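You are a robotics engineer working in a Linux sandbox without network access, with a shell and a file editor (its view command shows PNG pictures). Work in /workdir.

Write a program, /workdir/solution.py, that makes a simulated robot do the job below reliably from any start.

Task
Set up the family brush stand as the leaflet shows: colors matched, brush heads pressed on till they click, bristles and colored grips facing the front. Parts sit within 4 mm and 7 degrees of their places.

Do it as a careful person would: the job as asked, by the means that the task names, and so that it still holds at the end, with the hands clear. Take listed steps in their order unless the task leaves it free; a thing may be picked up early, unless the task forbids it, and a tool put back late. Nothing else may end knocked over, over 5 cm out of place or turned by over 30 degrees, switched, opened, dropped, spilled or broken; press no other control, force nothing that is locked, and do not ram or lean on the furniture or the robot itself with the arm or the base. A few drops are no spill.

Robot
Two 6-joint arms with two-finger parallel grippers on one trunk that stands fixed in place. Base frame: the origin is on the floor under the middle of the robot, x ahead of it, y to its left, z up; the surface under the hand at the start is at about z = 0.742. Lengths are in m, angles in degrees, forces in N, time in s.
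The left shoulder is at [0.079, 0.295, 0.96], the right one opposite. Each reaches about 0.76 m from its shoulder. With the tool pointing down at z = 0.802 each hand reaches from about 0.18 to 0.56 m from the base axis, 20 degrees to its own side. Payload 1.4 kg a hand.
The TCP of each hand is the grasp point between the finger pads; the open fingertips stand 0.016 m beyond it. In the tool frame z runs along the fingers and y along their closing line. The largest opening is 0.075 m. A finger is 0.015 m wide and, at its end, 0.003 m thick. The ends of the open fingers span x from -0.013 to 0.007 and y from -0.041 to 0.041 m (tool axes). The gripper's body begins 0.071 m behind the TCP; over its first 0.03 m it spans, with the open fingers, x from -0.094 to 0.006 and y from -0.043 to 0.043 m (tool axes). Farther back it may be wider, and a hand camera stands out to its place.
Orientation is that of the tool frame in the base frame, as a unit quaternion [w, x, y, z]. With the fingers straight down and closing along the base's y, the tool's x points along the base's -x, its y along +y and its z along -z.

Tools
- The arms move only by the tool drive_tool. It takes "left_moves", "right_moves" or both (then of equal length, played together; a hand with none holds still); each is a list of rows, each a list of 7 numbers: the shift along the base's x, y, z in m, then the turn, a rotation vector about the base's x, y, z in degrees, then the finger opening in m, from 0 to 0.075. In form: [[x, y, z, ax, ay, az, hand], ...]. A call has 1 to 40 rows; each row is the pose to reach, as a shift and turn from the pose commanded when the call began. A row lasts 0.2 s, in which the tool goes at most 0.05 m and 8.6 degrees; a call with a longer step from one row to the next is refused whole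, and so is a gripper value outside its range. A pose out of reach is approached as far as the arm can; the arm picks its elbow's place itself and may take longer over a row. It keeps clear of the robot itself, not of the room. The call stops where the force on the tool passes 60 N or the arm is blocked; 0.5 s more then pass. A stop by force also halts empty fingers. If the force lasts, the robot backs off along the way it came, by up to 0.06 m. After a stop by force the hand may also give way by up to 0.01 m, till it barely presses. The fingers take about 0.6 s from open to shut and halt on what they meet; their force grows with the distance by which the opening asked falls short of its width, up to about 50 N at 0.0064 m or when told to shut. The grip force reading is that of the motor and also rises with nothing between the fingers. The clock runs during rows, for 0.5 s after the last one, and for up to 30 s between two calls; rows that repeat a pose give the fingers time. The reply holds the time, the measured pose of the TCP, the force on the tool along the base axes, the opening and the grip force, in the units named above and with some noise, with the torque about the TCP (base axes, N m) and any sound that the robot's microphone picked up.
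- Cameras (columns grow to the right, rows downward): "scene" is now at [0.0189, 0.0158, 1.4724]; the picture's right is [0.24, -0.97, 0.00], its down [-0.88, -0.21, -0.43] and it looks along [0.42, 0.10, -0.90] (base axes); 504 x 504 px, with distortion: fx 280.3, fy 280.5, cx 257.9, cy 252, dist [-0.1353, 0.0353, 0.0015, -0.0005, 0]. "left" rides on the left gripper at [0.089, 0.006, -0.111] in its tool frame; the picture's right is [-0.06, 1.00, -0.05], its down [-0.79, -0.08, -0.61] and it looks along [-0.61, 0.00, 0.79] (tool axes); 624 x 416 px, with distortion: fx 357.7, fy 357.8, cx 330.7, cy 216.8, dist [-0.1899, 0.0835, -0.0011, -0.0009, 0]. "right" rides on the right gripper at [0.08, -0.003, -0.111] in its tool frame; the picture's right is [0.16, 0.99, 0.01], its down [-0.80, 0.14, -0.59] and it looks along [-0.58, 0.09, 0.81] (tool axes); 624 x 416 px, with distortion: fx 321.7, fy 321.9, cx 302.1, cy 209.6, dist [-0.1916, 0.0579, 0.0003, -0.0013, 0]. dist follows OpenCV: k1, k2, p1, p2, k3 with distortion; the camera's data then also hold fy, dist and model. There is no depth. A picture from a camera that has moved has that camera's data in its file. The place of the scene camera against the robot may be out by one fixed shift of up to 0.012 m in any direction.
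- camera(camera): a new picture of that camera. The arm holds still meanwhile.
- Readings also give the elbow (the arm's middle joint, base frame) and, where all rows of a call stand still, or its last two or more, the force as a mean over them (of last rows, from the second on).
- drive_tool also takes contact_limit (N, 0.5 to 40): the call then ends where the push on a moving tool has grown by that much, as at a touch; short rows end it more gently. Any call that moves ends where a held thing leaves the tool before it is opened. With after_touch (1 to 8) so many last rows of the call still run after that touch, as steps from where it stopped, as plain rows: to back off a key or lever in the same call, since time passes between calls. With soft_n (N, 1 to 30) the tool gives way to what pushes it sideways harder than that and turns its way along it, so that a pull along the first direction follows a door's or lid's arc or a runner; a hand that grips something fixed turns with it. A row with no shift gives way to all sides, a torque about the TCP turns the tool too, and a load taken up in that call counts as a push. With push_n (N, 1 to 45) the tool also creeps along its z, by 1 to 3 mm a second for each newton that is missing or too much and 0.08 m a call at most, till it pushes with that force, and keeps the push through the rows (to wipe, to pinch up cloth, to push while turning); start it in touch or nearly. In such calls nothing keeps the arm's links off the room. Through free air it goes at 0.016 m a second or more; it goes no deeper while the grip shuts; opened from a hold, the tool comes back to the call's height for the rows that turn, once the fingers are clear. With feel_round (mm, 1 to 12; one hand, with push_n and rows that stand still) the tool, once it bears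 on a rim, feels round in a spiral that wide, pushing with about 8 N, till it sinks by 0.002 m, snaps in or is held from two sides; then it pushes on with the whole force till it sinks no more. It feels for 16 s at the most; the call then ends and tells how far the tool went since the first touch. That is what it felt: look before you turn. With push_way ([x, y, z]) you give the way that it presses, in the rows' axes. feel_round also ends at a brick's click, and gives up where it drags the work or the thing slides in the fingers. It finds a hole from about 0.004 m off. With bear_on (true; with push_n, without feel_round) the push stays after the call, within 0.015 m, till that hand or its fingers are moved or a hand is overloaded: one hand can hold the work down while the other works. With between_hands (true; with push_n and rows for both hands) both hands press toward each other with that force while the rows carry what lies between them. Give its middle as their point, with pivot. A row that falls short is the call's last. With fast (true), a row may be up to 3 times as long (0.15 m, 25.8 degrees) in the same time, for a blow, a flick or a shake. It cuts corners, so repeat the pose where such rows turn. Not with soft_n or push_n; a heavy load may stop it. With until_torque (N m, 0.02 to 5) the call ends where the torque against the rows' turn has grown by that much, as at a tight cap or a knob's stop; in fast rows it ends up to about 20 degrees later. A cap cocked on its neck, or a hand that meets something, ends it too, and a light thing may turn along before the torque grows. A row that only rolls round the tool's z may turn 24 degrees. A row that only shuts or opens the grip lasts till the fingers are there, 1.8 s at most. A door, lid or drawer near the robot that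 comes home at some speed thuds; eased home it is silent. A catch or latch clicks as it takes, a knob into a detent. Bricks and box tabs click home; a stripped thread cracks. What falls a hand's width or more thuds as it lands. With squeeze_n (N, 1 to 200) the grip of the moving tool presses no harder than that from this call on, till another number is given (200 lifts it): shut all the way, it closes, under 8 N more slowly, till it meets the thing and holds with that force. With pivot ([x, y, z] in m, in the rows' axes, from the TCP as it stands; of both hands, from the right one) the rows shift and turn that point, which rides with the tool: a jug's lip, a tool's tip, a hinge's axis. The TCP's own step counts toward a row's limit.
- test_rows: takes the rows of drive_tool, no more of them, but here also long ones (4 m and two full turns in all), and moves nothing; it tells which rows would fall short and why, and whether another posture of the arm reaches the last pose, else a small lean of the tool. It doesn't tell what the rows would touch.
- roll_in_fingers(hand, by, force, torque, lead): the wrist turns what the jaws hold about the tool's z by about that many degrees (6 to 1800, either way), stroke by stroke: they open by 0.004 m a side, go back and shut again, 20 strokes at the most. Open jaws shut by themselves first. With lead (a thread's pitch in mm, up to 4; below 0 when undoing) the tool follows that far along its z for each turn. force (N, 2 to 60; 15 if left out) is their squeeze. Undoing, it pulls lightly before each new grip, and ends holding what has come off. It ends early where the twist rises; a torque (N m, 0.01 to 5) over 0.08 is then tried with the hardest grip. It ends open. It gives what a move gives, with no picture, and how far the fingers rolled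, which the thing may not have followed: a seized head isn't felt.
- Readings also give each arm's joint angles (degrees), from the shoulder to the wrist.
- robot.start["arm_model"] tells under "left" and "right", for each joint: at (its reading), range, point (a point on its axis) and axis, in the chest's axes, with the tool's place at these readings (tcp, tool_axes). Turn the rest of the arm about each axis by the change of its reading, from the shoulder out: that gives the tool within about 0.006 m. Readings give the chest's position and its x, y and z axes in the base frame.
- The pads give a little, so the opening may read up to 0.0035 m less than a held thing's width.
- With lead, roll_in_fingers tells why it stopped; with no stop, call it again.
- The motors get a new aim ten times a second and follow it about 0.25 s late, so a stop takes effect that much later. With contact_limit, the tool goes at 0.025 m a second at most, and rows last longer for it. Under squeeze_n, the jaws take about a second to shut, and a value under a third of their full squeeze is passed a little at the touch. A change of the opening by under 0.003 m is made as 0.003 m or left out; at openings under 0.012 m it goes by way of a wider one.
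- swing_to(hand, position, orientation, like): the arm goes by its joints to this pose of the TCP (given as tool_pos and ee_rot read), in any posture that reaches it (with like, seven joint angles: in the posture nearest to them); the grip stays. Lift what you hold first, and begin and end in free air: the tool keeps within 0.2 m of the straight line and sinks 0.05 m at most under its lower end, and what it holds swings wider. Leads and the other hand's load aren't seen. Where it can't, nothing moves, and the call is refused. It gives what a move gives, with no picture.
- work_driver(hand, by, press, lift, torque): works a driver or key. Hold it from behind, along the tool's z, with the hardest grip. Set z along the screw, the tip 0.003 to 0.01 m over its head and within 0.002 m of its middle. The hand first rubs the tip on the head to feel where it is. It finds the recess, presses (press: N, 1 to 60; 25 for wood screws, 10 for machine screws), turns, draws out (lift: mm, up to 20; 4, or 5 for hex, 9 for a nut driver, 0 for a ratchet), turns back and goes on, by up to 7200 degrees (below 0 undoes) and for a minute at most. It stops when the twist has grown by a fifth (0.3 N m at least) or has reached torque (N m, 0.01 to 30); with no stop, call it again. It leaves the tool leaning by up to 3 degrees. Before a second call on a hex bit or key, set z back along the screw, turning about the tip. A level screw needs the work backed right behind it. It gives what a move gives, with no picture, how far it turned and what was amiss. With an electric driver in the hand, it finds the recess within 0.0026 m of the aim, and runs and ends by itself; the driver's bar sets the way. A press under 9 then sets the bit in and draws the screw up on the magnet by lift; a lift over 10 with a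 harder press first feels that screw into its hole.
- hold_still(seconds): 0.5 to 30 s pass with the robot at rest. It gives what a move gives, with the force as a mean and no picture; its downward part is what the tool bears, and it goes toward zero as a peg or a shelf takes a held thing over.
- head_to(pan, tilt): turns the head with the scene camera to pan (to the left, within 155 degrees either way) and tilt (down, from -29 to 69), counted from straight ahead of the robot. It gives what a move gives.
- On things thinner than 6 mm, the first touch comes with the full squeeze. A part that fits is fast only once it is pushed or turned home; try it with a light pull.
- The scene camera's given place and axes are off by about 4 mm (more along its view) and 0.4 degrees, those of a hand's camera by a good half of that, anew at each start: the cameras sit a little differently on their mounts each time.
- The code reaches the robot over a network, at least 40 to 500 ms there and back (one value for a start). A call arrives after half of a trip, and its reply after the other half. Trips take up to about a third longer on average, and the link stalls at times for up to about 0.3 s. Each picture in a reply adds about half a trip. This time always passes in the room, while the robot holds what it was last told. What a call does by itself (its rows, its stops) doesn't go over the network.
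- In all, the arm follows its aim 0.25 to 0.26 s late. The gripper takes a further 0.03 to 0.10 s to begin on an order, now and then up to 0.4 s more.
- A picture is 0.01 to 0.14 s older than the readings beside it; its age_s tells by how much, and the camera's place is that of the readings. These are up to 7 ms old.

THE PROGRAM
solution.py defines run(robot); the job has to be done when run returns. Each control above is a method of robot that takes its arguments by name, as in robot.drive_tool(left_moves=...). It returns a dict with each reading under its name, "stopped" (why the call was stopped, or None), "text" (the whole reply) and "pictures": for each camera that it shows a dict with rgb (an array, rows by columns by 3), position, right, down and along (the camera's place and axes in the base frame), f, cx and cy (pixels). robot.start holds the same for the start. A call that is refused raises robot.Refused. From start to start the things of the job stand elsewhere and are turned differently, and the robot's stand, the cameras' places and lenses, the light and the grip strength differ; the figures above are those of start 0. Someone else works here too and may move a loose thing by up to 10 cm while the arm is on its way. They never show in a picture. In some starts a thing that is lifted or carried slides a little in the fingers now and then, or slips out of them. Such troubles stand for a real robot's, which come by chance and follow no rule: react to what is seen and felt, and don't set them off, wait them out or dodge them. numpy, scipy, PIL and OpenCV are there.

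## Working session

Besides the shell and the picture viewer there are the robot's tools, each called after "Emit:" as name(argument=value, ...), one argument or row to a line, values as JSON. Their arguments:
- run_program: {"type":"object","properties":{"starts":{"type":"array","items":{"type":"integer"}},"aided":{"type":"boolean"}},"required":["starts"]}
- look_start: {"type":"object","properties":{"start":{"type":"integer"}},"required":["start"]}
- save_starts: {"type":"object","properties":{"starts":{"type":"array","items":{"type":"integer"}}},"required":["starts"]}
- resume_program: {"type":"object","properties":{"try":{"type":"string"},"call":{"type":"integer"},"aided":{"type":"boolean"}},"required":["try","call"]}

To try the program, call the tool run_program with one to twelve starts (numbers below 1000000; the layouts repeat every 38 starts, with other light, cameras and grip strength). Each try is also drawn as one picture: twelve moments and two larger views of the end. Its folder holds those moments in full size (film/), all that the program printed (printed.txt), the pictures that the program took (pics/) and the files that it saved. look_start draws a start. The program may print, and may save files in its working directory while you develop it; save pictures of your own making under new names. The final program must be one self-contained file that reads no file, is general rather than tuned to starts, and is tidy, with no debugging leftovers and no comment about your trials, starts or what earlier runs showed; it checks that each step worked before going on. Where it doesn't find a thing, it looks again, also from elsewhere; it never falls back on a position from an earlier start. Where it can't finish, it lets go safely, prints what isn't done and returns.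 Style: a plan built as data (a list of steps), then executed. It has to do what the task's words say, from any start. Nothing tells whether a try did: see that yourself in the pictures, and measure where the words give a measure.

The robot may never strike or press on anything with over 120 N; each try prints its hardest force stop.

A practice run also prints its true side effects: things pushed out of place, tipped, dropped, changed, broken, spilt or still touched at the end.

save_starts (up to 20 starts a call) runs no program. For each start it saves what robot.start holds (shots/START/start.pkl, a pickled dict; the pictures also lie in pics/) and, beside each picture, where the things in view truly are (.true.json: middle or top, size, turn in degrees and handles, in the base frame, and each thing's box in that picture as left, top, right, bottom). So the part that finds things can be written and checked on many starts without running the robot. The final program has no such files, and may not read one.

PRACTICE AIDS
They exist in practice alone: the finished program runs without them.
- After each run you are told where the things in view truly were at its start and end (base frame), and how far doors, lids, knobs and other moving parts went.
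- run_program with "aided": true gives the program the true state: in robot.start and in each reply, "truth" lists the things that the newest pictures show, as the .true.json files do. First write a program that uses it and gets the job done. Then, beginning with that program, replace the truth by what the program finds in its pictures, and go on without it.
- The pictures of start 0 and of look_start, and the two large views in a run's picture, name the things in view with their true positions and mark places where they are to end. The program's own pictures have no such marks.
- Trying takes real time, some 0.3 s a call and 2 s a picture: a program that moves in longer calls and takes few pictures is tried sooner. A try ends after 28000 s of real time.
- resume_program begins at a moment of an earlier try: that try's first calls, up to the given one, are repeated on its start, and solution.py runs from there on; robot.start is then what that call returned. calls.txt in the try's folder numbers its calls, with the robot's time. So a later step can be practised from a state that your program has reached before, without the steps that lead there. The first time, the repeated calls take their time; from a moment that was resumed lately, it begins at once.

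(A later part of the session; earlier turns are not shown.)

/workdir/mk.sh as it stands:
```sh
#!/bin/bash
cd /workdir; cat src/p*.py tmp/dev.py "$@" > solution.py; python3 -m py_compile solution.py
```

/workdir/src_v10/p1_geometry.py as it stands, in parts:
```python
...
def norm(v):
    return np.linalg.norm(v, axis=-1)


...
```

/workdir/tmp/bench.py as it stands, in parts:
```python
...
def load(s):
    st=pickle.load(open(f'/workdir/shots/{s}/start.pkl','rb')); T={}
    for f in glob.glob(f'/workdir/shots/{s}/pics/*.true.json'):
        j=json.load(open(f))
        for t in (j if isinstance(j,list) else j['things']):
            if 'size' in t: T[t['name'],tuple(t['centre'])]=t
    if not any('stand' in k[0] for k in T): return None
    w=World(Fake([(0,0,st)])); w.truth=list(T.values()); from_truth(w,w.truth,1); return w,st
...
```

```bash
cd /workdir && ls runs | awk -F_ '{print $1}' | sort | uniq -c | tail -20; df -h /workdir | tail -1; cat tmp/dev.py
```

```text
      8 040
      3 041
      1 042
     10 043
      1 047
      1 048
      1 049
     10 050
      1 051
     12 052
      1 053
     12 054
     12 055
     12 056
     12 057
      1 058
      1 059
     12 060
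      1 061
     12 062
/dev/vda        252G   19G   63G  23% /

import sys, pickle, time, traceback
np.set_printoptions(precision=2, suppress=True, linewidth=220)
class Spy:
    def __init__(s, robot):
        s.r=robot; s.start=dict(robot.start); s.now=[]; s.t=0
        if len(s.start.get('pictures',{}))<3: s.start['pictures']=pickle.load(open('/workdir/shots/0/start.pkl','rb'))['pictures']
        s.Refused=robot.Refused; s.log=[('start',{},robot.start)]; s.keep(robot.start); s.last=None
    def keep(s,o):
        s.now=o.get('truth',[]); s.t=o.get('time_s',s.t)
    def __getattr__(s,name):
        def call(**kw):
            o=s.last=getattr(s.r,name)(**kw); s.log.append((name,kw,{**o,'pictures':list(o.get('pictures',()))})); s.keep(o)
            for l in o['text'].splitlines():
                if any(k in l.lower() for k in('sound','click','thud','heard','slip','microphone')): print('   ##',len(s.log)-1,l[:200])
            if o.get('stopped'): print('   ## stopped',len(s.log)-1,o['stopped'])
            return o
        return call
    def dump(s): pickle.dump(s.log,open('calls.pkl','wb'))
KIND={'stand':'stand','tray':'tray','handle':'handle','head':'head','ring':'ring','saucer':'saucer','cup':'cup','box':'floss'}
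def true_of(t,truth):
    c=[x for x in truth if 'size' in x and KIND.get(x['name'].split()[-1])==t.kind and (not t.colour or x['name'].startswith(t.colour))]
    return min(c,key=lambda x:norm(true_pose(x)[:3,3]-t.place())) if c and t.base is not None else None
def nearest(w,t,truth):
    x=true_of(t,truth)
    return np.r_[t.middle()-true_pose(x)[:3,3]-(x['foot_top_z'][1]-x['foot_top_z'][0])*500*UP,wrap(yaw(t.pose())-x['yaw'],SYMMETRY[t.kind]) if t.kind in SYMMETRY else 0] if x else None
def true_pose(t):
    k=KIND.get(t['name'].split()[-1]); T=pose(np.r_[t['centre'][:2],t['foot_top_z'][0]]*1000)@turn(2,t['yaw'])
    return T@shift(0,1.5) if k=='head' else T
def from_truth(w,truth,noise=3):
    for t in truth:
        k=KIND.get(t['name'].split()[-1])
        if not k or 'size' not in t: continue
        c=t['name'].split()[0]; th=w.add(k,c if c in COLOURS else None); T=true_pose(t); th.true=t
        lv=0.03 if k in('stand','tray') else 0.2
        th.put(T,[noise,noise,20,lv,lv,2])
        z0=[x for x in truth if 'stand' in x['name']][0]['foot_top_z'][0]
        w.state.x[w.table_slot]=z0*1000
        w.rest(th)
def overlay(w,pic,matches,name=None,S=2):
    im=cv2.resize(pic.rgb[...,::-1].astype(np.uint8),None,fx=S,fy=S,interpolation=cv2.INTER_CUBIC)
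    cs,_=cv2.findContours(cv2.resize(pic.blocked,None,fx=S,fy=S).astype(np.uint8),cv2.RETR_LIST,cv2.CHAIN_APPROX_SIMPLE); cv2.drawContours(im,cs,-1,(0,255,255),1)
    for t,m in matches.items():
        if hasattr(m,'outline'):
            for u in m.outline.lay(m.view)[0]: cv2.circle(im,tuple(int(k) for k in ((u+.5)*S-.5)*8),8,(255,0,255) if m.good else (0,0,255),-1,cv2.LINE_AA,3)
    if pic.camera.arm: im=im[::-1,::-1].copy()
    if name: cv2.putText(im,name,(5,25),0,0.8,(0,255,255),2); cv2.imwrite(name+'.jpg',im,[1,80])
    return im
def brief(ms): return ' '.join(f"{t.name.replace(' ','')}{'' if m.good else '!'}({m.count},{m.quality:.2f},{m.score:.2f},{m.surprise:.0f})" for t,m in ms.items())
def fmt(v): return '['+' '.join(f'{x:.1f}' for x in v)+']' if v is not None else '-'
Plain=Worker
class Debug(Plain):
    def __init__(s,robot):
        global K; K=s
        sys.stdout=open('out.txt','w',buffering=1); s.spy=Spy(robot); s.focus=[]; s.seat=None; s.seen={}; super().__init__(s.spy); w=s.world
        shoot,find,widely=w.shoot,w.find,w.rematch
        def shoot2(cam):
            snap=snapshot(w,s); p=shoot(cam); pickle.dump((snap,s.spy.last['pictures'][cam.name],cam.name,s.spy.now),open(f's{s.n():03d}.pkl','wb'))
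            for x in s.spy.now:
                if 'size' in x and x['name']!='brush head': s.seen[x['name']]=x
                elif 'size' in x: s.seen[tuple(np.round(np.array(x['centre'])*40))]=x
            return p
        def find2(p,t,*a,**k):
            m=find(p,t,*a,**k)
            if m: print('   found',s.n(),t.name,f'{m.merit:.2f}',fmt(t.place()),fmt(nearest(w,t,s.spy.now)))
            return m
        def widely2(p,t,m,*a):
            r=widely(p,t,m,*a)
            if r is not m and t.kind!='tray': print('    wide',t.name,f'{m.merit:.2f},{m.surprise:.0f}->{r.merit:.2f}',fmt(difference(r.view,r.start)))
            return r
        w.shoot,w.find,w.rematch=shoot2,find2,widely2
    def n(s): return len(s.spy.log)-1
    def look(s,arm):
        ms=super().look(arm); f=[t for t in s.focus if t.base is not None]
        print('   ',s.n(),arm.side[0],brief({t:m for t,m in ms.items() if t in f or not m.good and m.share>.5 and m.count>30 and t.kind!='tray'}),*[fmt(nearest(s.world,t,s.spy.now)) for t in f],s.rel())
        return ms
    def rel(s):
        if len(s.focus)<2: return ''
        t,b=s.focus; r='est'+fmt(difference(t.pose(),s.seat.pose())); x,y=true_of(t,s.spy.now),true_of(b,s.spy.now)
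        if x and y: r+=' true'+fmt(difference(true_pose(x),true_pose(y)@s.seat.offset)[[0,1,2,5]])+f" tilt {x['tilt']},{y['tilt']}"
        return r
    def survey(s):
        super().survey(); print('SURVEY',s.n(),*[f"{t.name.replace(' ','')}{t.seen}{fmt(nearest(s.world,t,list(s.seen.values())))}" for t in s.world.things])
    def grasp(s,t,g):
        s.focus=[t]; print(' grasp',s.n(),t.name,g.arm.side,'pitch',round(np.arccos(-g.tool[2,2])/RAD),'z',round(g.tool[2,3]),'q',fmt(g.arm.solve(t.pose()@g.tool)),f'doubt {t.doubt():.1f}'); super().grasp(t,g)
        print('   gap',round(g.arm.gap,1),'in hand',fmt(difference(inverse(t.local()),g.tool)))
    def insert(s,t,seat):
        s.focus=[t,seat.bearer]; s.seat=seat; print(' insert',s.n(),t.name,f'ending {yaw(seat.offset):.0f},{tilt(seat.offset):.0f}'); return super().insert(t,seat)
    def sink(s,t,seat,h,*a,**k):
        r=super().sink(t,seat,h,*a,**k)
        if not r: print('  BLOCKED',s.n(),t.name,f'{seat.height(t):.1f} for {h}')
        return r
    def reach(s,t,g):
        if not g.width: s.focus=[t]; print(' hook',s.n(),t.name,g.arm.side,round(np.arccos(-g.tool[2,2])/RAD))
        return super().reach(t,g)
    def twist(s,t,a): print(' twist',s.n(),t.name,round(a,1)); return super().twist(t,a)
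    def stand_on(s,t,p): print(' stand_on',s.n(),t.name,fmt(p[:3,3])); return super().stand_on(t,p)
    def inspect(s,t,*a,**k):
        s.focus=[t]; print('  inspect',t.name,f'doubt {t.doubt():.1f}'); return super().inspect(t,*a,**k)
    def work_on(s,t,seat):
        try: r=super().work_on(t,seat)
        except Trouble as e: print('TROUBLE',s.n(),e,[f.name for f in traceback.extract_tb(e.__traceback__)][1:]); raise
        if r: s.focus=[t,seat.bearer]; s.seat=seat; print('DONE',s.n(),f'{s.spy.t:.0f}s',t.name,s.rel()); s.focus=[]
        return r
Worker=Debug; plain_run=run
def run(robot):
    try:
        if 'SNAP' in globals():
            Worker(robot); load_into(K.world,pickle.load(open('/workdir/runs/'+SNAP+'.pkl','rb'))[0],K)
        globals().get('experiment',plain_run)(robot)
    except Exception: traceback.print_exc(file=sys.stdout); raise
    finally: K.spy.dump()

def plain(o): return {k:(v.copy() if isinstance(v,np.ndarray) else v) for k,v in vars(o).items() if isinstance(v,(np.ndarray,int,float,str,bool,np.number,np.bool_)) or v is None}
def snapshot(w,k=None):
    d=dict(state=plain(w.state),w=plain(w),ov=plain(w.overview),arms={s:(plain(a),plain(a.camera)) for s,a in w.arms.items()},things=[(plain(t),t.holder and (t.holder.side if isinstance(t.holder,Arm) else w.things.index(t.holder)),len(t.solids)) for t in w.things])
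    if k: d['seats']={w.things.index(t):(w.things.index(s.bearer),s.offset) for t,s in k.seats.items()}; d['parked']=[a.side for a in k.parked]; g=k.last_grasp; d['grasp']=g and (g.arm.side,g.tool,g.width,g.back,g.opening)
    return d
def load_into(w,d,k=None):
    for p,h,*n in d['things']:
        t=w.add(p['kind'],p['colour']); t.known=True; vars(t).update({k:v for k,v in p.items() if k not in('radius','height')})
        if t.kind=='tray' and n and n[0]>1: t.set_shape(fittings('handle' if n[0]==4 else 'head')+shape('tray',None))
    vars(w.state).update(d['state']); vars(w).update(d['w']); vars(w.overview).update(d['ov'])
    for s,(a,c) in d['arms'].items(): vars(w.arms[s]).update(a); vars(w.arms[s].camera).update(c)
    for t,(p,h,*_) in zip(w.things,d['things']):
        if h in w.arms: t.holder=w.arms[h]; t.holder.held=t
        elif h is not None: t.holder=w.things[h]
    if k:
        k.seats={w.things[t]:Seat(w.things[b],o) for t,(b,o) in d['seats'].items()}; k.parked={w.arms[s] for s in d['parked']}; g=d['grasp']; k.last_grasp=g and Grasp(w.arms[g[0]],*(*g[1:],g[2]+16)[:4])
```

```bash
cd /workdir && cat > tmp/cups.py <<'E'
import sys,glob,pickle,numpy as np
np.set_printoptions(precision=1,suppress=True)
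for d in sorted(glob.glob('/workdir/runs/'+sys.argv[1])):
    L=pickle.load(open(d+'/calls.pkl','rb')); last={}
    for _,_,o in L:
        for t in o.get('truth',[]):
            if 'size' in t: last[t['name'].split()[-1]]=t
    s=last['stand']; a=np.radians(s['yaw']); R=np.array([[np.cos(a),np.sin(a),0],[-np.sin(a),np.cos(a),0],[0,0,1]])
    f=lambda k,x:(R@np.subtract(last[k]['centre'],s['centre'])*1000-[x,0,0])[:2]
    done=[l for l in open(d+'/out.txt') if l.startswith('DONE') and ' cup ' in l]
    print(d[14:],'saucer',f('saucer',104),'cup',f('cup',104),'rel %.1f'%np.linalg.norm(f('cup',0)-f('saucer',0)),'floss',f('box',40),[l.split('est')[1][:12] for l in done])
E
python3 tmp/cups.py '06[02]*'; python3 tmp/cups.py '057*'; grep -n -B14 -A1 'DONE.* cup' runs/062_start135/out.txt | cut -c1-230 | head -40
```

```text
060_start117 saucer [-1.4 -0.1] cup [0.8 0.4] rel 2.2 floss [ 0. -0.] ['[0.2 -0.1 0.', '[1.1 0.5 -0.']
060_start118 saucer [0.4 1.5] cup [0.4 1.5] rel 0.0 floss [-0.1 -0.7] ['[-0.9 0.3 0.']
060_start119 saucer [ 0.8 -0.7] cup [2.8 0.3] rel 2.2 floss [-0.2  0.6] ['[-2.2 1.2 -0', '[-1.3 0.3 -0']
060_start120 saucer [-0.7  0.1] cup [-1.1 -0.8] rel 1.0 floss [ 0.2 -0.3] ['[-1.1 0.2 0.', '[-2.1 0.6 0.', '[-1.7 0.1 -0']
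060_start121 saucer [-0.4 -0.2] cup [-0.4 -0.2] rel 0.0 floss [ 0.3 -0.8] ['[-0.3 0.5 -0', '[-0.4 0.6 -0']
060_start122 saucer [-0.5 -0.6] cup [-0.5 -0.6] rel 0.0 floss [-0.6 -0.7] ['[-0.7 0.6 -0', '[-1.1 -0.3 -']
060_start123 saucer [ 0.4 -0.7] cup [ 1.5 -1.5] rel 1.4 floss [-0.5  0.2] ['[0.5 -1.8 -0', '[-1.9 -1.4 -', '[1.5 -2.1 -0', '[0.5 -2.3 -0']
060_start124 saucer [0.6 0.5] cup [0.6 0.5] rel 0.0 floss [ 1.2 -0.7] ['[-0.7 0.5 0.', '[-0.1 0.0 0.']
060_start125 saucer [-0.3  0.2] cup [-0.9 -1.6] rel 2.0 floss [-0.8  0.2] ['[-1.7 0.7 -0', '[-1.1 0.2 -0']
060_start126 saucer [ 0.2 -0.5] cup [ 0.2 -0.5] rel 0.0 floss [0.  0.1] ['[-0.7 1.1 -0', '[0.1 0.8 -0.']
060_start150 saucer [-0.5  0.4] cup [-1.1  1.3] rel 1.0 floss [0.5 0.1] ['[-1.8 0.6 -0', '[-1.9 -1.1 -', '[-1.1 0.1 -0']
060_start151 saucer [ 0.8 -0.2] cup [ 0.8 -0.2] rel 0.0 floss [0.2 0.9] ['[-0.5 -0.6 0', '[0.3 -0.9 -0']
062_start127 saucer [-0.1  0.7] cup [ 0.7 -0. ] rel 1.0 floss [-0.4 -0. ] ['[-1.1 0.1 0.', '[-1.3 0.7 -0']
062_start128 saucer [-1.5 -0. ] cup [-2.8  0.6] rel 1.4 floss [-0.2 -0.4] ['[-1.5 -0.1 0', '[-2.8 -0.2 -']
062_start129 saucer [ 0.6 -0.2] cup [ 0.6 -0.2] rel 0.0 floss [-0.4  0.1] ['[-1.2 0.9 -0', '[-0.3 0.5 -0']
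062_start130 saucer [-1.3  0.1] cup [-2.1  0.6] rel 1.0 floss [-0.6 -0.4] ['[-2.1 0.1 -0', '[-2.3 0.5 -0', '[-2.3 -0.6 -']
062_start131 saucer [-0.6 -0.3] cup [-1.8 -0.9] rel 1.4 floss [-0.2  0.4] ['[-2.0 -1.3 -', '[-1.8 -1.4 -']
062_start132 saucer [-0.4 -0.4] cup [-2.3 -1.6] rel 2.2 floss [ 0.3 -0.9] ['[-1.9 -1.2 -', '[-1.1 -1.5 0', '[-0.8 -1.1 -']
062_start133 saucer [ 0.4 -0.8] cup [ 1.6 -1.4] rel 1.4 floss [-0.8 -0.9] ['[0.7 -0.5 0.', '[0.1 -1.6 -0']
062_start134 saucer [ 0.1 -0.4] cup [ 1.5 -0.8] rel 1.4 floss [-0.  -0.5] ['[-0.7 1.3 0.', '[-0.2 1.0 0.']
062_start135 saucer [-0.7 -1. ] cup [-0.7 -3.9] rel 2.8 floss [-0.4 -0.7] ['[-1.4 -1.3 -', '[-1.8 -1.1 -']
062_start136 saucer [-0.8 -0.2] cup [-0.9 -1.1] rel 1.0 floss [-1.5 -0. ] ['[-0.4 -1.0 -', '[-1.1 -0.5 -']
062_start137 saucer [0.7 1. ] cup [0.7 1. ] rel 0.0 floss [-0.6 -0.5] ['[-1.3 0.5 0.', '[-2.1 -0.1 -']
062_start156 saucer [-0.2 -1.6] cup [ 0.4 -0.3] rel 1.4 floss [ 0.5 -0.2] ['[-0.9 -0.1 0', '[-0.7 -0.6 0']
057_start100 saucer [0.5 0.2] cup [ 1.8 -0.4] rel 1.4 floss [-0.1 -0. ] ['[-1.2 1.1 0.', '[-0.9 1.0 0.']
057_start105 saucer [-0.5  0.4] cup [-1.9  0.7] rel 1.4 floss [-0.   0.9] ['[-1.1 1.4 -0', '[-1.3 0.7 -0']
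057_start106 saucer [-0.8 -0.7] cup [-0.8 -0.7] rel 0.0 floss [-0.1  0. ] ['[-1.5 1.4 -0', '[-0.9 0.9 -0', '[0.3 -0.2 0.']
057_start108 saucer [ 0.4 -0.8] cup [ 0.7 -1.7] rel 1.0 floss [-0.8 -0.9] ['[-1.0 -0.1 0']
057_start109 saucer [-1.   1.6] cup [-2.   0.6] rel 1.4 floss [0.  0.4] ['[-0.4 -1.7 -', '[-1.7 -0.1 -']
057_start110 saucer [0.  0.1] cup [-0.7  0.8] rel 1.0 floss [-0.4 -0. ] ['[-0.9 1.6 -0', '[-0.6 0.7 -0']
057_start111 saucer [-1.   0.2] cup [-1.   0.2] rel 0.0 floss [ 3.  -0.8] ['[-0.7 -0.2 -']
057_start112 saucer [-1.4 -0.1] cup [-2.2 -0.7] rel 1.0 floss [-0.3 -0.5] ['[-1.1 -0.4 -', '[-0.6 -0.8 -', '[-0.1 -1.3 -']
057_start113 saucer [ 0.9 -1.2] cup [ 1.1 -2.2] rel 1.0 floss [ 0.4 -1.1] ['[-0.2 -0.4 -', '[-1.5 -1.5 -']
057_start114 saucer [0.1 0.4] cup [0.1 0.4] rel 0.0 floss [ 0.  -0.4] ['[-0.2 0.7 0.', '[0.2 0.6 0.3']
057_start115 saucer [ 0.  -0.6] cup [ 0.  -0.6] rel 0.0 floss [-0.  -1.4] ['[-0.8 0.1 -0', '[-0.6 -0.2 -']
057_start116 saucer [-1.   0.3] cup [-1.   0.3] rel 0.0 floss [0.3 0.6] ['[-1.3 0.3 -0', '[-1.9 -0.2 -']
76-    149 r cup(240,0.61,1.12,2) [3.4 -3.6 2.0 0.0] 
77-    151 r cup(275,0.68,1.18,6) [3.4 -3.6 2.0 0.0] 
78-    153 r cup(215,0.57,1.20,6) [4.2 -1.4 2.7 0.0] 
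79-   gap 53.6 in hand [3.8 -1.6 -0.7 1.1 2.3 0.8]
80-    155 r cup(216,0.56,1.43,1) [4.3 -1.6 2.9 0.0] 
81- insert 155 cup ending -90,0
82-    157 r saucer(55,0.71,0.79,3) cup(212,0.42,1.51,1) [8.4 -2.7 1.8 0.0] [5.3 -3.8 1.7 0.0] est[-2.2 -1.1 39.1 -0.2 0.6 0.2] true[-5.0 -2.0 38.3 18.0] tilt 2,0
83-    159 r saucer(143,0.82,1.07,8) cup(213,0.65,1.40,4) [7.5 -2.4 2.6 0.0] [5.2 -3.8 2.1 0.0] est[0.1 -0.9 14.5 -0.4 0.3 0.7] true[-2.0 -2.0 13.3 18.0] tilt 2,0
84-    167 r saucer(138,0.77,0.97,3) cup(214,0.65,1.44,2) [8.1 -3.1 2.7 0.0] [5.1 -3.8 2.2 0.0] est[-0.5 1.1 14.5 0.4 0.6 -0.0] true[-3.0 0.0 13.3 17.0] tilt 2,0
85-    170 r saucer(137,0.82,0.92,1) cup(214,0.65,1.46,1) [8.1 -3.0 2.7 0.0] [5.1 -3.8 2.3 0.0] est[-0.3 1.0 14.4 0.3 0.5 0.2] true[-3.0 0.0 13.3 17.0] tilt 2,0
86-    174 r saucer(165,0.69,0.98,5) cup(165,0.75,1.41,2) [8.2 -2.7 3.2 0.0] [6.0 -4.9 2.4 0.0] est[-1.4 0.2 3.8 0.1 0.9 0.1] true[-3.0 -2.0 2.3 17.0] tilt 2,0
87-    175 r saucer(165,0.74,1.03,3) cup(165,0.72,1.42,1) [8.1 -2.8 3.2 0.0] [5.9 -4.9 2.4 0.0] est[-1.5 0.2 3.8 0.1 0.9 0.0] true[-3.0 -2.0 2.3 17.0] tilt 2,0
88-    178 r saucer(169,0.69,1.05,2) cup(162,0.80,1.44,1) [7.5 -3.0 2.7 0.0] [4.9 -4.0 2.5 0.0] est[0.2 -0.3 0.8 -0.4 0.6 0.5] true[-2.0 -1.0 0.3 18.0] tilt 1,0
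89-    182 r cup(165,0.79,1.30,4) saucer(94,0.53,1.07,1) [5.7 -4.1 1.9 0.0] [4.8 -3.9 2.5 0.0] est[-1.7 -1.5 -0.6 -0.3 1.0 0.2] true[-2.0 -1.0 0.3 17.0] tilt 0,0
90:DONE 182 324s cup est[-1.4 -1.3 -0.0 -0.0 -0.0 -89.8] true[-2.0 -1.0 0.3 -73.0] tilt 0,0
91- grasp 182 green handle left pitch 20 z 103 q [6.8 20.2 111.4 27.6 81.5 -38.7] doubt 0.4
--
349-  inspect blue ring doubt 9.4
350-    645 r bluering(43,0.86,1.10,0) [3.7 -3.6 2.1 0.0] 
351-DONE 645 1208s blue ring est[-0.3 0.0 0.0 0.0 0.1 -88.3] true[0.0 0.0 0.0 -143.0] tilt 0,0
352-  inspect green ring doubt 7.7
353-    647 r greenring(44,0.75,1.55,0) [3.8 -3.0 2.1 0.0] 
354-DONE 647 1212s green ring est[0.0 0.5 -0.1 -0.2 0.4 -44.4] true[0.0 0.0 0.0 174.0] tilt 0,0
355-  inspect floss doubt 0.4
356-    649 r floss(67,0.93,1.32,2) [4.4 -2.6 2.0 1.1] 
357-DONE 649 1218s floss est[-0.2 -0.5 0.2 -0.3 -0.3 -180.0] true[-0.8 -0.2 0.0 179.0] tilt 0,0
358-  inspect saucer doubt 4.9
359-    651 r saucer(119,0.49,1.02,0) [4.3 -3.1 2.3 0.0] 
360-DONE 651 1223s saucer est[-0.7 -1.0 1.0 -0.1 0.0 -100.5] true[-1.2 -0.2 0.0 46.0] tilt 0,0
361-  inspect cup doubt 3.6
362-    653 r cup(159,0.69,1.31,7) [4.5 -2.2 1.8 0.0] 
363:DONE 653 1225s cup est[-1.8 -1.1 -0.5 0.0 -0.1 -92.6] true[-2.0 -2.0 0.3 -73.0] tilt 0,0
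```

```bash
cd /workdir && rm -f runs/060_*/s*.pkl && ./mk.sh && echo built && awk 'length>120' src/p*.py | wc -l && python3 -m pyflakes src/pa_plan.py 2>&1 | head -1
```

```text
built
0
python3.13: No module named pyflakes
```

Emit:
run_program(
  starts=[165,138,139,140,141,142,143,144,146,147,148,149],
  aided=true,
)

```text
start 165: the program ran to its end; ended at 1295 s after 589 calls; force stops 0; side effects: none; picture: runs/063_start165/film.png
truly, at the start (base frame, m): family brush stand middle [0.557, 0.024, 0.754], turned -135.0 degrees; pink toothbrush handle middle [0.551, 0.32, 0.821], turned -30.0 degrees; pink ring middle [0.485, -0.33, 0.741], turned 23.0 degrees; blue toothbrush handle middle [0.539, 0.378, 0.821], turned -150.0 degrees; blue ring middle [0.461, -0.223, 0.741], turned -54.0 degrees; green toothbrush handle middle [0.564, 0.261, 0.821], turned -74.0 degrees; green ring middle [0.447, -0.324, 0.741], turned 110.0 degrees; floss box middle [0.462, 0.345, 0.76], turned 15.0 degrees; gray drip saucer middle [0.55, -0.403, 0.741], turned -93.0 degrees; yellow rinsing cup middle [0.451, 0.274, 0.778], turned -27.0 degrees; brush head middle [0.556, -0.179, 0.774], turned -86.0 degrees; brush head middle [0.54, -0.258, 0.778], turned -86.0 degrees; brush head middle [0.544, -0.318, 0.778], turned -86.0 degrees; handle tray middle [0.488, 0.306, 0.741], turned -78.0 degrees; brush head tray middle [0.476, -0.263, 0.745], turned -86.0 degrees
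truly, at the end (base frame, m): family brush stand middle [0.556, 0.025, 0.754], turned -134.0 degrees; pink toothbrush handle middle [0.633, 0.105, 0.841], turned -133.0 degrees; pink ring middle [0.633, 0.105, 0.899], turned 161.0 degrees; blue toothbrush handle middle [0.597, 0.069, 0.841], turned -134.0 degrees; blue ring middle [0.688, -0.001, 0.737], turned 142.0 degrees; green toothbrush handle middle [0.561, 0.031, 0.841], turned -134.0 degrees; green ring middle [0.561, 0.031, 0.899], turned 146.0 degrees; floss box middle [0.528, -0.003, 0.78], turned 46.0 degrees; gray drip saucer middle [0.483, -0.049, 0.765], turned -24.0 degrees; yellow rinsing cup middle [0.481, -0.048, 0.802], turned -62.0 degrees; brush head middle [0.559, -0.175, 0.774], turned -86.0 degrees; brush head middle [0.544, -0.255, 0.778], turned -85.0 degrees; brush head middle [0.549, -0.314, 0.778], turned -85.0 degrees; handle tray middle [0.486, 0.306, 0.741], turned -78.0 degrees; brush head tray middle [0.481, -0.26, 0.745], turned -85.0 degrees

start 138: the program ran to its end; ended at 1454 s after 587 calls; force stops 0; side effects: none; picture: runs/063_start138/film.png
truly, at the start (base frame, m): family brush stand middle [0.425, 0.188, 0.771], turned 158.0 degrees; pink toothbrush handle middle [0.425, 0.529, 0.838], turned 51.0 degrees; pink ring middle [0.498, -0.198, 0.754], turned -156.0 degrees; blue toothbrush handle middle [0.416, 0.41, 0.838], turned 142.0 degrees; blue ring middle [0.388, -0.031, 0.758], turned 38.0 degrees; green toothbrush handle middle [0.42, 0.47, 0.838], turned -61.0 degrees; green ring middle [0.335, -0.17, 0.758], turned -128.0 degrees; floss box middle [0.367, 0.526, 0.777], turned -150.0 degrees; gray drip saucer middle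 [0.348, -0.107, 0.761], turned 118.0 degrees; yellow rinsing cup middle [0.309, 0.427, 0.794], turned -83.0 degrees; brush head middle [0.476, -0.001, 0.791], turned -100.0 degrees; brush head middle [0.44, -0.094, 0.791], turned -101.0 degrees; brush head middle [0.474, -0.119, 0.791], turned -86.0 degrees; handle tray middle [0.355, 0.474, 0.758], turned -94.0 degrees; brush head tray middle [0.404, -0.088, 0.762], turned -84.0 degrees
truly, at the end (base frame, m): family brush stand middle [0.425, 0.188, 0.771], turned 158.0 degrees; pink toothbrush handle middle [0.528, 0.147, 0.858], turned 157.0 degrees; blue toothbrush handle middle [0.48, 0.167, 0.858], turned 158.0 degrees; green toothbrush handle middle [0.432, 0.186, 0.858], turned 158.0 degrees; green ring middle [0.432, 0.186, 0.916], turned -54.0 degrees; floss box middle [0.387, 0.203, 0.797], turned 158.0 degrees; gray drip saucer middle [0.328, 0.227, 0.781], turned 147.0 degrees; yellow rinsing cup middle [0.327, 0.228, 0.818], turned -123.0 degrees; brush head middle [0.529, 0.148, 0.957], turned 159.0 degrees; brush head middle [0.48, 0.168, 0.957], turned 159.0 degrees; brush head middle [0.432, 0.187, 0.957], turned 158.0 degrees; handle tray middle [0.355, 0.474, 0.758], turned -94.0 degrees

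start 139: the program ran to its end; ended at 1591 s after 765 calls; force stops 0; side effects: none; picture: runs/063_start139/film.png
truly, at the start (base frame, m): family brush stand middle [0.527, 0.076, 0.755], turned -130.0 degrees; pink toothbrush handle middle [0.534, 0.358, 0.822], turned 174.0 degrees; pink ring middle [0.44, -0.259, 0.742], turned 108.0 degrees; blue toothbrush handle middle [0.53, 0.418, 0.822], turned -147.0 degrees; blue ring middle [0.501, -0.159, 0.742], turned -31.0 degrees; green toothbrush handle middle [0.539, 0.299, 0.822], turned -29.0 degrees; green ring middle [0.464, -0.214, 0.742], turned 88.0 degrees; floss box middle [0.379, 0.382, 0.761], turned 1.0 degrees; gray drip saucer middle [0.414, -0.152, 0.746], turned 83.0 degrees; yellow rinsing cup middle [0.424, 0.319, 0.778], turned -81.0 degrees; brush head middle [0.546, -0.139, 0.775], turned -128.0 degrees; brush head middle [0.545, -0.208, 0.779], turned -71.0 degrees; brush head middle [0.518, -0.279, 0.775], turned -101.0 degrees; handle tray middle [0.47, 0.353, 0.742], turned -85.0 degrees; brush head tray middle [0.484, -0.19, 0.746], turned -106.0 degrees
truly, at the end (base frame, m): family brush stand middle [0.527, 0.076, 0.755], turned -130.0 degrees; pink toothbrush handle middle [0.6, 0.162, 0.842], turned -132.0 degrees; blue toothbrush handle middle [0.566, 0.122, 0.842], turned -130.0 degrees; green toothbrush handle middle [0.532, 0.082, 0.842], turned -131.0 degrees; floss box middle [0.501, 0.045, 0.781], turned -130.0 degrees; gray drip saucer middle [0.46, -0.003, 0.766], turned 125.0 degrees; yellow rinsing cup middle [0.46, -0.004, 0.802], turned -122.0 degrees; brush head middle [0.599, 0.163, 0.941], turned -131.0 degrees; brush head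 middle [0.565, 0.123, 0.941], turned -129.0 degrees; brush head middle [0.531, 0.083, 0.941], turned -131.0 degrees; handle tray middle [0.468, 0.353, 0.742], turned -85.0 degrees; brush head tray middle [0.485, -0.191, 0.746], turned -106.0 degrees

start 140: the program ran to its end; ended at 1322 s after 597 calls; force stops 0; side effects: none; picture: runs/063_start140/film.png
truly, at the start (base frame, m): family brush stand middle [0.471, 0.021, 0.762], turned -30.0 degrees; pink toothbrush handle middle [0.494, 0.364, 0.829], turned 5.0 degrees; pink ring middle [0.42, -0.278, 0.749], turned -135.0 degrees; blue toothbrush handle middle [0.482, 0.306, 0.829], turned 62.0 degrees; blue ring middle [0.396, -0.213, 0.749], turned -99.0 degrees; green toothbrush handle middle [0.47, 0.247, 0.829], turned 10.0 degrees; green ring middle [0.347, -0.371, 0.745], turned 153.0 degrees; floss box middle [0.418, 0.329, 0.768], turned -37.0 degrees; gray drip saucer middle [0.342, -0.265, 0.752], turned -44.0 degrees; yellow rinsing cup middle [0.352, 0.287, 0.785], turned -79.0 degrees; brush head middle [0.48, -0.2, 0.786], turned -89.0 degrees; brush head middle [0.458, -0.277, 0.782], turned -72.0 degrees; brush head middle [0.481, -0.32, 0.786], turned -89.0 degrees; handle tray middle [0.418, 0.319, 0.749], turned -102.0 degrees; brush head tray middle [0.417, -0.261, 0.753], turned -89.0 degrees
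truly, at the end (base frame, m): family brush stand middle [0.471, 0.021, 0.762], turned -30.0 degrees; pink toothbrush handle middle [0.374, 0.078, 0.849], turned -31.0 degrees; pink ring middle [0.374, 0.079, 0.907], turned -80.0 degrees; blue toothbrush handle middle [0.419, 0.052, 0.849], turned -31.0 degrees; blue ring middle [0.419, 0.052, 0.907], turned -72.0 degrees; green toothbrush handle middle [0.464, 0.025, 0.849], turned -31.0 degrees; green ring middle [0.465, 0.025, 0.907], turned -83.0 degrees; floss box middle [0.506, 0.001, 0.788], turned 149.0 degrees; gray drip saucer middle [0.561, -0.032, 0.772], turned -64.0 degrees; yellow rinsing cup middle [0.561, -0.032, 0.809], turned -114.0 degrees; brush head middle [0.464, 0.024, 0.948], turned -30.0 degrees; brush head middle [0.418, 0.05, 0.948], turned -31.0 degrees; brush head middle [0.373, 0.077, 0.947], turned -31.0 degrees; handle tray middle [0.417, 0.317, 0.749], turned -102.0 degrees; brush head tray middle [0.417, -0.26, 0.753], turned -89.0 degrees; blue pajama top middle [0.598, 0.571, 0.77], its own corners (two of the hem, then the upper outer ends) [[0.622, 0.582, 0.753], [0.599, 0.59, 0.742], [0.532, 0.655, 0.742], [0.631, 0.473, 0.756]], the middle of its top edge [0.548, 0.55, 0.742], 22% lying open

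start 141: the program ran to its end; ended at 1549 s after 735 calls; force stops 0; side effects: none; picture: runs/063_start141/film.png
truly, at the start (base frame, m): family brush stand middle [0.455, 0.065, 0.762], turned 161.0 degrees; pink toothbrush handle middle [0.484, 0.32, 0.829], turned 91.0 degrees; pink ring middle [0.413, -0.343, 0.745], turned 44.0 degrees; blue toothbrush handle middle [0.493, 0.38, 0.829], turned 66.0 degrees; blue ring middle [0.315, -0.238, 0.749], turned 170.0 degrees; green toothbrush handle middle [0.475, 0.261, 0.829], turned -15.0 degrees; green ring middle [0.349, -0.147, 0.749], turned 154.0 degrees; floss box middle [0.349, 0.392, 0.768], turned 167.0 degrees; gray drip saucer middle [0.291, -0.18, 0.752], turned -149.0 degrees; yellow rinsing cup middle [0.38, 0.309, 0.785], turned 64.0 degrees; brush head middle [0.409, -0.148, 0.782], turned -78.0 degrees; brush head middle [0.406, -0.2, 0.782], turned -121.0 degrees; brush head middle [0.404, -0.252, 0.782], turned -87.0 degrees; brush head tray middle [0.364, -0.199, 0.753], turned -95.0 degrees; handle tray middle [0.42, 0.33, 0.749], turned -98.0 degrees
truly, at the end (base frame, m): family brush stand middle [0.455, 0.065, 0.762], turned 161.0 degrees; pink toothbrush handle middle [0.561, 0.028, 0.849], turned 160.0 degrees; pink ring middle [0.562, 0.028, 0.907], turned 79.0 degrees; blue toothbrush handle middle [0.511, 0.045, 0.849], turned 162.0 degrees; green toothbrush handle middle [0.462, 0.063, 0.849], turned 161.0 degrees; green ring middle [0.463, 0.063, 0.907], turned 160.0 degrees; floss box middle [0.417, 0.078, 0.788], turned 160.0 degrees; gray drip saucer middle [0.357, 0.099, 0.772], turned 7.0 degrees; yellow rinsing cup middle [0.356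, 0.101, 0.809], turned 23.0 degrees; brush head middle [0.562, 0.03, 0.948], turned 158.0 degrees; brush head middle [0.511, 0.046, 0.948], turned 160.0 degrees; brush head middle [0.463, 0.065, 0.948], turned 164.0 degrees; handle tray middle [0.419, 0.33, 0.749], turned -98.0 degrees; brush head tray middle [0.364, -0.199, 0.753], turned -95.0 degrees; blue pajama top middle [0.607, 0.6, 0.771], its own corners (two of the hem, then the upper outer ends) [[0.632, 0.609, 0.753], [0.61, 0.619, 0.742], [0.55, 0.691, 0.742], [0.63, 0.499, 0.757]], the middle of its top edge [0.555, 0.584, 0.742], 22% lying open

start 142: the program ran to its end; ended at 1647 s after 848 calls; force stops 0; side effects: none; picture: runs/063_start142/film.png
truly, at the start (base frame, m): family brush stand middle [0.52, 0.056, 0.763], turned 174.0 degrees; pink toothbrush handle middle [0.532, 0.233, 0.83], turned 116.0 degrees; pink ring middle [0.483, -0.306, 0.75], turned 119.0 degrees; blue toothbrush handle middle [0.562, 0.349, 0.83], turned -114.0 degrees; blue ring middle [0.46, -0.182, 0.75], turned -22.0 degrees; green toothbrush handle middle [0.547, 0.291, 0.83], turned -92.0 degrees; green ring middle [0.405, -0.328, 0.75], turned -117.0 degrees; floss box middle [0.555, 0.439, 0.765], turned -61.0 degrees; gray drip saucer middle [0.425, -0.258, 0.754], turned -89.0 degrees; yellow rinsing cup middle [0.42, 0.27, 0.786], turned 134.0 degrees; brush head middle [0.534, -0.18, 0.787], turned -109.0 degrees; brush head middle [0.544, -0.255, 0.783], turned -71.0 degrees; brush head middle [0.551, -0.289, 0.783], turned -59.0 degrees; handle tray middle [0.484, 0.307, 0.75], turned -104.0 degrees; brush head tray middle [0.475, -0.246, 0.754], turned -85.0 degrees
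truly, at the end (base frame, m): family brush stand middle [0.52, 0.055, 0.763], turned 174.0 degrees; pink toothbrush handle middle [0.631, 0.045, 0.85], turned 176.0 degrees; blue toothbrush handle middle [0.578, 0.049, 0.85], turned 175.0 degrees; green toothbrush handle middle [0.527, 0.055, 0.85], turned 175.0 degrees; green ring middle [0.527, 0.055, 0.908], turned -10.0 degrees; floss box middle [0.481, 0.06, 0.789], turned 174.0 degrees; gray drip saucer middle [0.416, 0.066, 0.774], turned -62.0 degrees; yellow rinsing cup middle [0.414, 0.066, 0.81], turned 101.0 degrees; brush head middle [0.631, 0.046, 0.949], turned 173.0 degrees; brush head middle [0.579, 0.051, 0.949], turned 174.0 degrees; brush head middle [0.527, 0.056, 0.949], turned 174.0 degrees; handle tray middle [0.481, 0.307, 0.75], turned -105.0 degrees; brush head tray middle [0.474, -0.246, 0.754], turned -86.0 degrees

start 143: the program ran to its end; ended at 445 s after 163 calls; force stops 0; side effects: none; picture: runs/063_start143/film.png
truly, at the start (base frame, m): family brush stand middle [0.454, 0.006, 0.77], turned -32.0 degrees; pink toothbrush handle middle [0.528, 0.341, 0.837], turned -20.0 degrees; pink ring middle [0.329, -0.322, 0.757], turned 15.0 degrees; blue toothbrush handle middle [0.508, 0.223, 0.837], turned 62.0 degrees; blue ring middle [0.263, -0.307, 0.757], turned 106.0 degrees; green toothbrush handle middle [0.518, 0.282, 0.837], turned 123.0 degrees; green ring middle [0.396, -0.206, 0.757], turned -35.0 degrees; floss box middle [0.457, 0.439, 0.772], turned -57.0 degrees; gray drip saucer middle [0.327, -0.209, 0.761], turned 104.0 degrees; yellow rinsing cup middle [0.407, 0.239, 0.794], turned 88.0 degrees; brush head middle [0.437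, -0.195, 0.79], turned -91.0 degrees; brush head middle [0.422, -0.277, 0.794], turned -73.0 degrees; brush head middle [0.383, -0.342, 0.79], turned -115.0 degrees; brush head tray middle [0.361, -0.259, 0.761], turned -105.0 degrees; handle tray middle [0.454, 0.293, 0.757], turned -100.0 degrees; blue pajama top middle [0.637, 0.551, 0.779], its own corners (two of the hem, then the upper outer ends) [[0.663, 0.558, 0.761], [0.641, 0.569, 0.751], [0.585, 0.644, 0.751], [0.655, 0.449, 0.765]], the middle of its top edge [0.585, 0.537, 0.751], 22% lying open
truly, at the end (base frame, m): family brush stand middle [0.454, 0.006, 0.77], turned -32.0 degrees; pink toothbrush handle middle [0.528, 0.341, 0.837], turned -20.0 degrees; pink ring middle [0.329, -0.322, 0.757], turned 15.0 degrees; blue toothbrush handle middle [0.508, 0.223, 0.837], turned 62.0 degrees; blue ring middle [0.263, -0.307, 0.757], turned 106.0 degrees; green toothbrush handle middle [0.518, 0.282, 0.837], turned 123.0 degrees; green ring middle [0.396, -0.206, 0.757], turned -35.0 degrees; floss box middle [0.459, 0.323, 0.762], turned -13.0 degrees; gray drip saucer middle [0.327, -0.209, 0.761], turned 104.0 degrees; yellow rinsing cup middle [0.407, 0.239, 0.794], turned 88.0 degrees; brush head middle [0.437, -0.195, 0.79], turned -91.0 degrees; brush head middle [0.422, -0.277, 0.794], turned -73.0 degrees; brush head middle [0.383, -0.342, 0.79], turned -115.0 degrees; brush head tray middle [0.361, -0.259, 0.761], turned -105.0 degrees; handle tray middle [0.454, 0.293, 0.757], turned -100.0 degrees; blue pajama top middle [0.637, 0.551, 0.779], its own corners (two of the hem, then the upper outer ends) [[0.663, 0.558, 0.761], [0.641, 0.569, 0.751], [0.585, 0.644, 0.751], [0.655, 0.449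, 0.765]], the middle of its top edge [0.585, 0.537, 0.751], 22% lying open

start 144: the program ran to its end; ended at 5988 s after 1882 calls; force stops 0; side effects: none; picture: runs/063_start144/film.png
truly, at the start (base frame, m): family brush stand middle [0.433, 0.026, 0.766], turned 112.0 degrees; pink toothbrush handle middle [0.418, 0.235, 0.833], turned 128.0 degrees; pink ring middle [0.401, -0.399, 0.749], turned -76.0 degrees; blue toothbrush handle middle [0.42, 0.295, 0.833], turned -10.0 degrees; blue ring middle [0.268, -0.337, 0.753], turned 18.0 degrees; green toothbrush handle middle [0.422, 0.355, 0.833], turned -146.0 degrees; green ring middle [0.359, -0.205, 0.753], turned 50.0 degrees; floss box middle [0.337, 0.329, 0.772], turned 111.0 degrees; gray drip saucer middle [0.272, -0.263, 0.756], turned -180.0 degrees; yellow rinsing cup middle [0.301, 0.269, 0.789], turned -142.0 degrees; brush head middle [0.404, -0.206, 0.79], turned -95.0 degrees; brush head middle [0.399, -0.266, 0.79], turned -95.0 degrees; brush head middle [0.394, -0.326, 0.79], turned -95.0 degrees; brush head tray middle [0.336, -0.261, 0.757], turned -95.0 degrees; handle tray middle [0.355, 0.297, 0.753], turned -92.0 degrees
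truly, at the end (base frame, m): family brush stand middle [0.432, 0.03, 0.766], turned 112.0 degrees; pink toothbrush handle middle [0.48, -0.076, 0.854], turned 2.0 degrees; pink ring middle [0.485, -0.077, 0.911], turned -144.0 degrees; blue toothbrush handle middle [0.454, -0.025, 0.853], turned 112.0 degrees; blue ring middle [0.455, -0.025, 0.911], turned -47.0 degrees; green toothbrush handle middle [0.436, 0.022, 0.853], turned 112.0 degrees; green ring middle [0.436, 0.022, 0.911], turned 92.0 degrees; floss box middle [0.417, 0.067, 0.792], turned -68.0 degrees; gray drip saucer middle [0.394, 0.126, 0.776], turned -151.0 degrees; yellow rinsing cup middle [0.394, 0.127, 0.813], turned -172.0 degrees; brush head middle [0.489, -0.077, 0.953], turned -136.0 degrees; brush head middle [0.355, -0.382, 0.79], turned -131.0 degrees; brush head middle [0.347, -0.081, 0.782], turned -160.0 degrees; brush head tray middle [0.294, -0.363, 0.757], turned -109.0 degrees; handle tray middle [0.354, 0.296, 0.753], turned -92.0 degrees; blue pajama top middle [0.608, 0.534, 0.774], its own corners (two of the hem, then the upper outer ends) [[0.633, 0.541, 0.757], [0.612, 0.552, 0.746], [0.555, 0.626, 0.746], [0.627, 0.432, 0.76]], the middle of its top edge [0.556, 0.52, 0.746], 22% lying open

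start 146: the program ran to its end; ended at 1585 s after 704 calls; force stops 0; side effects: none; picture: runs/063_start146/film.png
truly, at the start (base frame, m): family brush stand middle [0.523, 0.107, 0.753], turned -108.0 degrees; pink toothbrush handle middle [0.478, 0.34, 0.82], turned -125.0 degrees; pink ring middle [0.424, -0.249, 0.74], turned 137.0 degrees; blue toothbrush handle middle [0.495, 0.398, 0.82], turned -56.0 degrees; blue ring middle [0.371, -0.242, 0.74], turned -73.0 degrees; green toothbrush handle middle [0.512, 0.455, 0.82], turned -144.0 degrees; green ring middle [0.487, -0.121, 0.74], turned -27.0 degrees; floss box middle [0.546, 0.544, 0.755], turned -3.0 degrees; gray drip saucer middle [0.456, -0.174, 0.744], turned 73.0 degrees; yellow rinsing cup middle [0.366, 0.404, 0.776], turned 137.0 degrees; brush head middle [0.538, -0.12, 0.777], turned -97.0 degrees; brush head middle [0.531, -0.179, 0.777], turned -97.0 degrees; brush head middle [0.513, -0.25, 0.773], turned -68.0 degrees; handle tray middle [0.432, 0.416, 0.74], turned -106.0 degrees; brush head tray middle [0.468, -0.172, 0.744], turned -97.0 degrees
truly, at the end (base frame, m): family brush stand middle [0.523, 0.107, 0.753], turned -108.0 degrees; pink toothbrush handle middle [0.557, 0.214, 0.84], turned -108.0 degrees; blue toothbrush handle middle [0.541, 0.164, 0.84], turned -108.0 degrees; green toothbrush handle middle [0.525, 0.114, 0.84], turned -112.0 degrees; green ring middle [0.525, 0.114, 0.898], turned -12.0 degrees; floss box middle [0.51, 0.069, 0.779], turned -108.0 degrees; gray drip saucer middle [0.49, 0.008, 0.764], turned 102.0 degrees; yellow rinsing cup middle [0.489, 0.01, 0.8], turned 80.0 degrees; brush head middle [0.555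, 0.214, 0.939], turned -108.0 degrees; brush head middle [0.539, 0.164, 0.939], turned -108.0 degrees; brush head middle [0.524, 0.114, 0.939], turned -106.0 degrees; handle tray middle [0.43, 0.416, 0.74], turned -106.0 degrees; brush head tray middle [0.47, -0.172, 0.744], turned -97.0 degrees

start 147: the program ran to its end; ended at 1557 s after 688 calls; force stops 0; side effects: none; picture: runs/063_start147/film.png
truly, at the start (base frame, m): family brush stand middle [0.525, 0.013, 0.752], turned -2.0 degrees; pink toothbrush handle middle [0.532, 0.373, 0.819], turned 41.0 degrees; pink ring middle [0.489, -0.382, 0.735], turned 173.0 degrees; blue toothbrush handle middle [0.531, 0.313, 0.819], turned -112.0 degrees; blue ring middle [0.439, -0.167, 0.739], turned 11.0 degrees; green toothbrush handle middle [0.529, 0.253, 0.819], turned 136.0 degrees; green ring middle [0.398, -0.3, 0.739], turned -170.0 degrees; floss box middle [0.445, 0.331, 0.758], turned -99.0 degrees; gray drip saucer middle [0.407, -0.225, 0.742], turned -93.0 degrees; yellow rinsing cup middle [0.409, 0.286, 0.775], turned -109.0 degrees; brush head middle [0.517, -0.185, 0.775], turned -50.0 degrees; brush head middle [0.504, -0.268, 0.771], turned -74.0 degrees; brush head middle [0.506, -0.303, 0.775], turned -95.0 degrees; brush head tray middle [0.448, -0.238, 0.743], turned -95.0 degrees; handle tray middle [0.466, 0.314, 0.739], turned -91.0 degrees
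truly, at the end (base frame, m): family brush stand middle [0.525, 0.013, 0.752], turned -2.0 degrees; pink toothbrush handle middle [0.413, 0.015, 0.839], turned -3.0 degrees; blue toothbrush handle middle [0.465, 0.014, 0.839], turned 1.0 degrees; blue ring middle [0.465, 0.014, 0.897], turned -27.0 degrees; green toothbrush handle middle [0.517, 0.013, 0.839], turned -2.0 degrees; green ring middle [0.517, 0.013, 0.897], turned 177.0 degrees; floss box middle [0.565, 0.012, 0.778], turned 179.0 degrees; gray drip saucer middle [0.629, 0.011, 0.762], turned -48.0 degrees; yellow rinsing cup middle [0.631, 0.012, 0.799], turned -139.0 degrees; brush head middle [0.517, 0.011, 0.937], turned 0.0 degrees; brush head middle [0.465, 0.012, 0.937], turned -1.0 degrees; brush head middle [0.413, 0.014, 0.938], turned 1.0 degrees; handle tray middle [0.465, 0.314, 0.739], turned -91.0 degrees; brush head tray middle [0.452, -0.239, 0.743], turned -94.0 degrees

start 148: the program ran to its end; ended at 1426 s after 599 calls; force stops 0; side effects: none; picture: runs/063_start148/film.png
truly, at the start (base frame, m): family brush stand middle [0.427, 0.012, 0.758], turned -47.0 degrees; pink toothbrush handle middle [0.4, 0.233, 0.825], turned -116.0 degrees; pink ring middle [0.386, -0.194, 0.745], turned -14.0 degrees; blue toothbrush handle middle [0.408, 0.353, 0.825], turned 22.0 degrees; blue ring middle [0.365, -0.266, 0.745], turned -78.0 degrees; green toothbrush handle middle [0.404, 0.293, 0.825], turned 121.0 degrees; green ring middle [0.349, -0.382, 0.741], turned 144.0 degrees; floss box middle [0.332, 0.357, 0.764], turned -39.0 degrees; gray drip saucer middle [0.321, -0.22, 0.749], turned -36.0 degrees; yellow rinsing cup middle [0.308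, 0.266, 0.781], turned 8.0 degrees; brush head middle [0.45, -0.207, 0.778], turned -91.0 degrees; brush head middle [0.446, -0.253, 0.782], turned -88.0 degrees; brush head middle [0.448, -0.313, 0.782], turned -88.0 degrees; brush head tray middle [0.383, -0.255, 0.749], turned -88.0 degrees; handle tray middle [0.339, 0.297, 0.745], turned -94.0 degrees; toothbrush leaflet middle [0.713, 0.069, 0.87], turned -97.0 degrees
truly, at the end (base frame, m): family brush stand middle [0.427, 0.012, 0.758], turned -47.0 degrees; pink toothbrush handle middle [0.35, 0.094, 0.845], turned -46.0 degrees; blue toothbrush handle middle [0.386, 0.056, 0.845], turned -48.0 degrees; blue ring middle [0.387, 0.057, 0.903], turned -34.0 degrees; green toothbrush handle middle [0.421, 0.018, 0.845], turned -48.0 degrees; green ring middle [0.42, 0.018, 0.903], turned -97.0 degrees; floss box middle [0.454, -0.017, 0.784], turned -47.0 degrees; gray drip saucer middle [0.498, -0.064, 0.769], turned -80.0 degrees; yellow rinsing cup middle [0.497, -0.065, 0.805], turned -31.0 degrees; brush head middle [0.42, 0.017, 0.944], turned -46.0 degrees; brush head middle [0.385, 0.055, 0.944], turned -46.0 degrees; brush head middle [0.349, 0.093, 0.944], turned -47.0 degrees; handle tray middle [0.339, 0.297, 0.745], turned -94.0 degrees; brush head tray middle [0.383, -0.255, 0.749], turned -89.0 degrees; blue pajama top middle [0.509, 0.58, 0.767], its own corners (two of the hem, then the upper outer ends) [[0.533, 0.592, 0.749], [0.509, 0.599, 0.739], [0.44, 0.662, 0.738], [0.546, 0.483, 0.753]], the middle of its top edge [0.46, 0.557, 0.739], 22% lying open

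start 149: the program ran to its end; ended at 1317 s after 641 calls; force stops 0; side effects: none; picture: runs/063_start149/film.png
truly, at the start (base frame, m): family brush stand middle [0.568, 0.119, 0.755], turned 1.0 degrees; pink toothbrush handle middle [0.517, 0.412, 0.822], turned 7.0 degrees; pink ring middle [0.531, -0.261, 0.738], turned -136.0 degrees; blue toothbrush handle middle [0.51, 0.352, 0.822], turned -38.0 degrees; blue ring middle [0.493, -0.071, 0.742], turned -112.0 degrees; green toothbrush handle middle [0.525, 0.471, 0.822], turned -33.0 degrees; green ring middle [0.442, -0.259, 0.738], turned 141.0 degrees; floss box middle [0.394, 0.497, 0.761], turned 102.0 degrees; gray drip saucer middle [0.481, -0.17, 0.745], turned -102.0 degrees; yellow rinsing cup middle [0.432, 0.375, 0.778], turned 179.0 degrees; brush head middle [0.545, -0.093, 0.774], turned -116.0 degrees; brush head middle [0.554, -0.138, 0.778], turned -97.0 degrees; brush head middle [0.547, -0.198, 0.778], turned -97.0 degrees; handle tray middle [0.453, 0.42, 0.742], turned -97.0 degrees; brush head tray middle [0.491, -0.131, 0.746], turned -97.0 degrees
truly, at the end (base frame, m): family brush stand middle [0.568, 0.119, 0.755], turned 1.0 degrees; pink toothbrush handle middle [0.456, 0.117, 0.842], turned 1.0 degrees; blue toothbrush handle middle [0.507, 0.118, 0.842], turned 0.0 degrees; blue ring middle [0.507, 0.118, 0.9], turned -92.0 degrees; green toothbrush handle middle [0.56, 0.119, 0.842], turned 0.0 degrees; green ring middle [0.56, 0.118, 0.9], turned -158.0 degrees; floss box middle [0.608, 0.12, 0.781], turned 1.0 degrees; gray drip saucer middle [0.672, 0.121, 0.765], turned -65.0 degrees; yellow rinsing cup middle [0.674, 0.123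, 0.802], turned 160.0 degrees; brush head middle [0.56, 0.117, 0.94], turned 0.0 degrees; brush head middle [0.507, 0.116, 0.94], turned 0.0 degrees; brush head middle [0.456, 0.116, 0.94], turned 2.0 degrees; handle tray middle [0.451, 0.42, 0.742], turned -97.0 degrees
```

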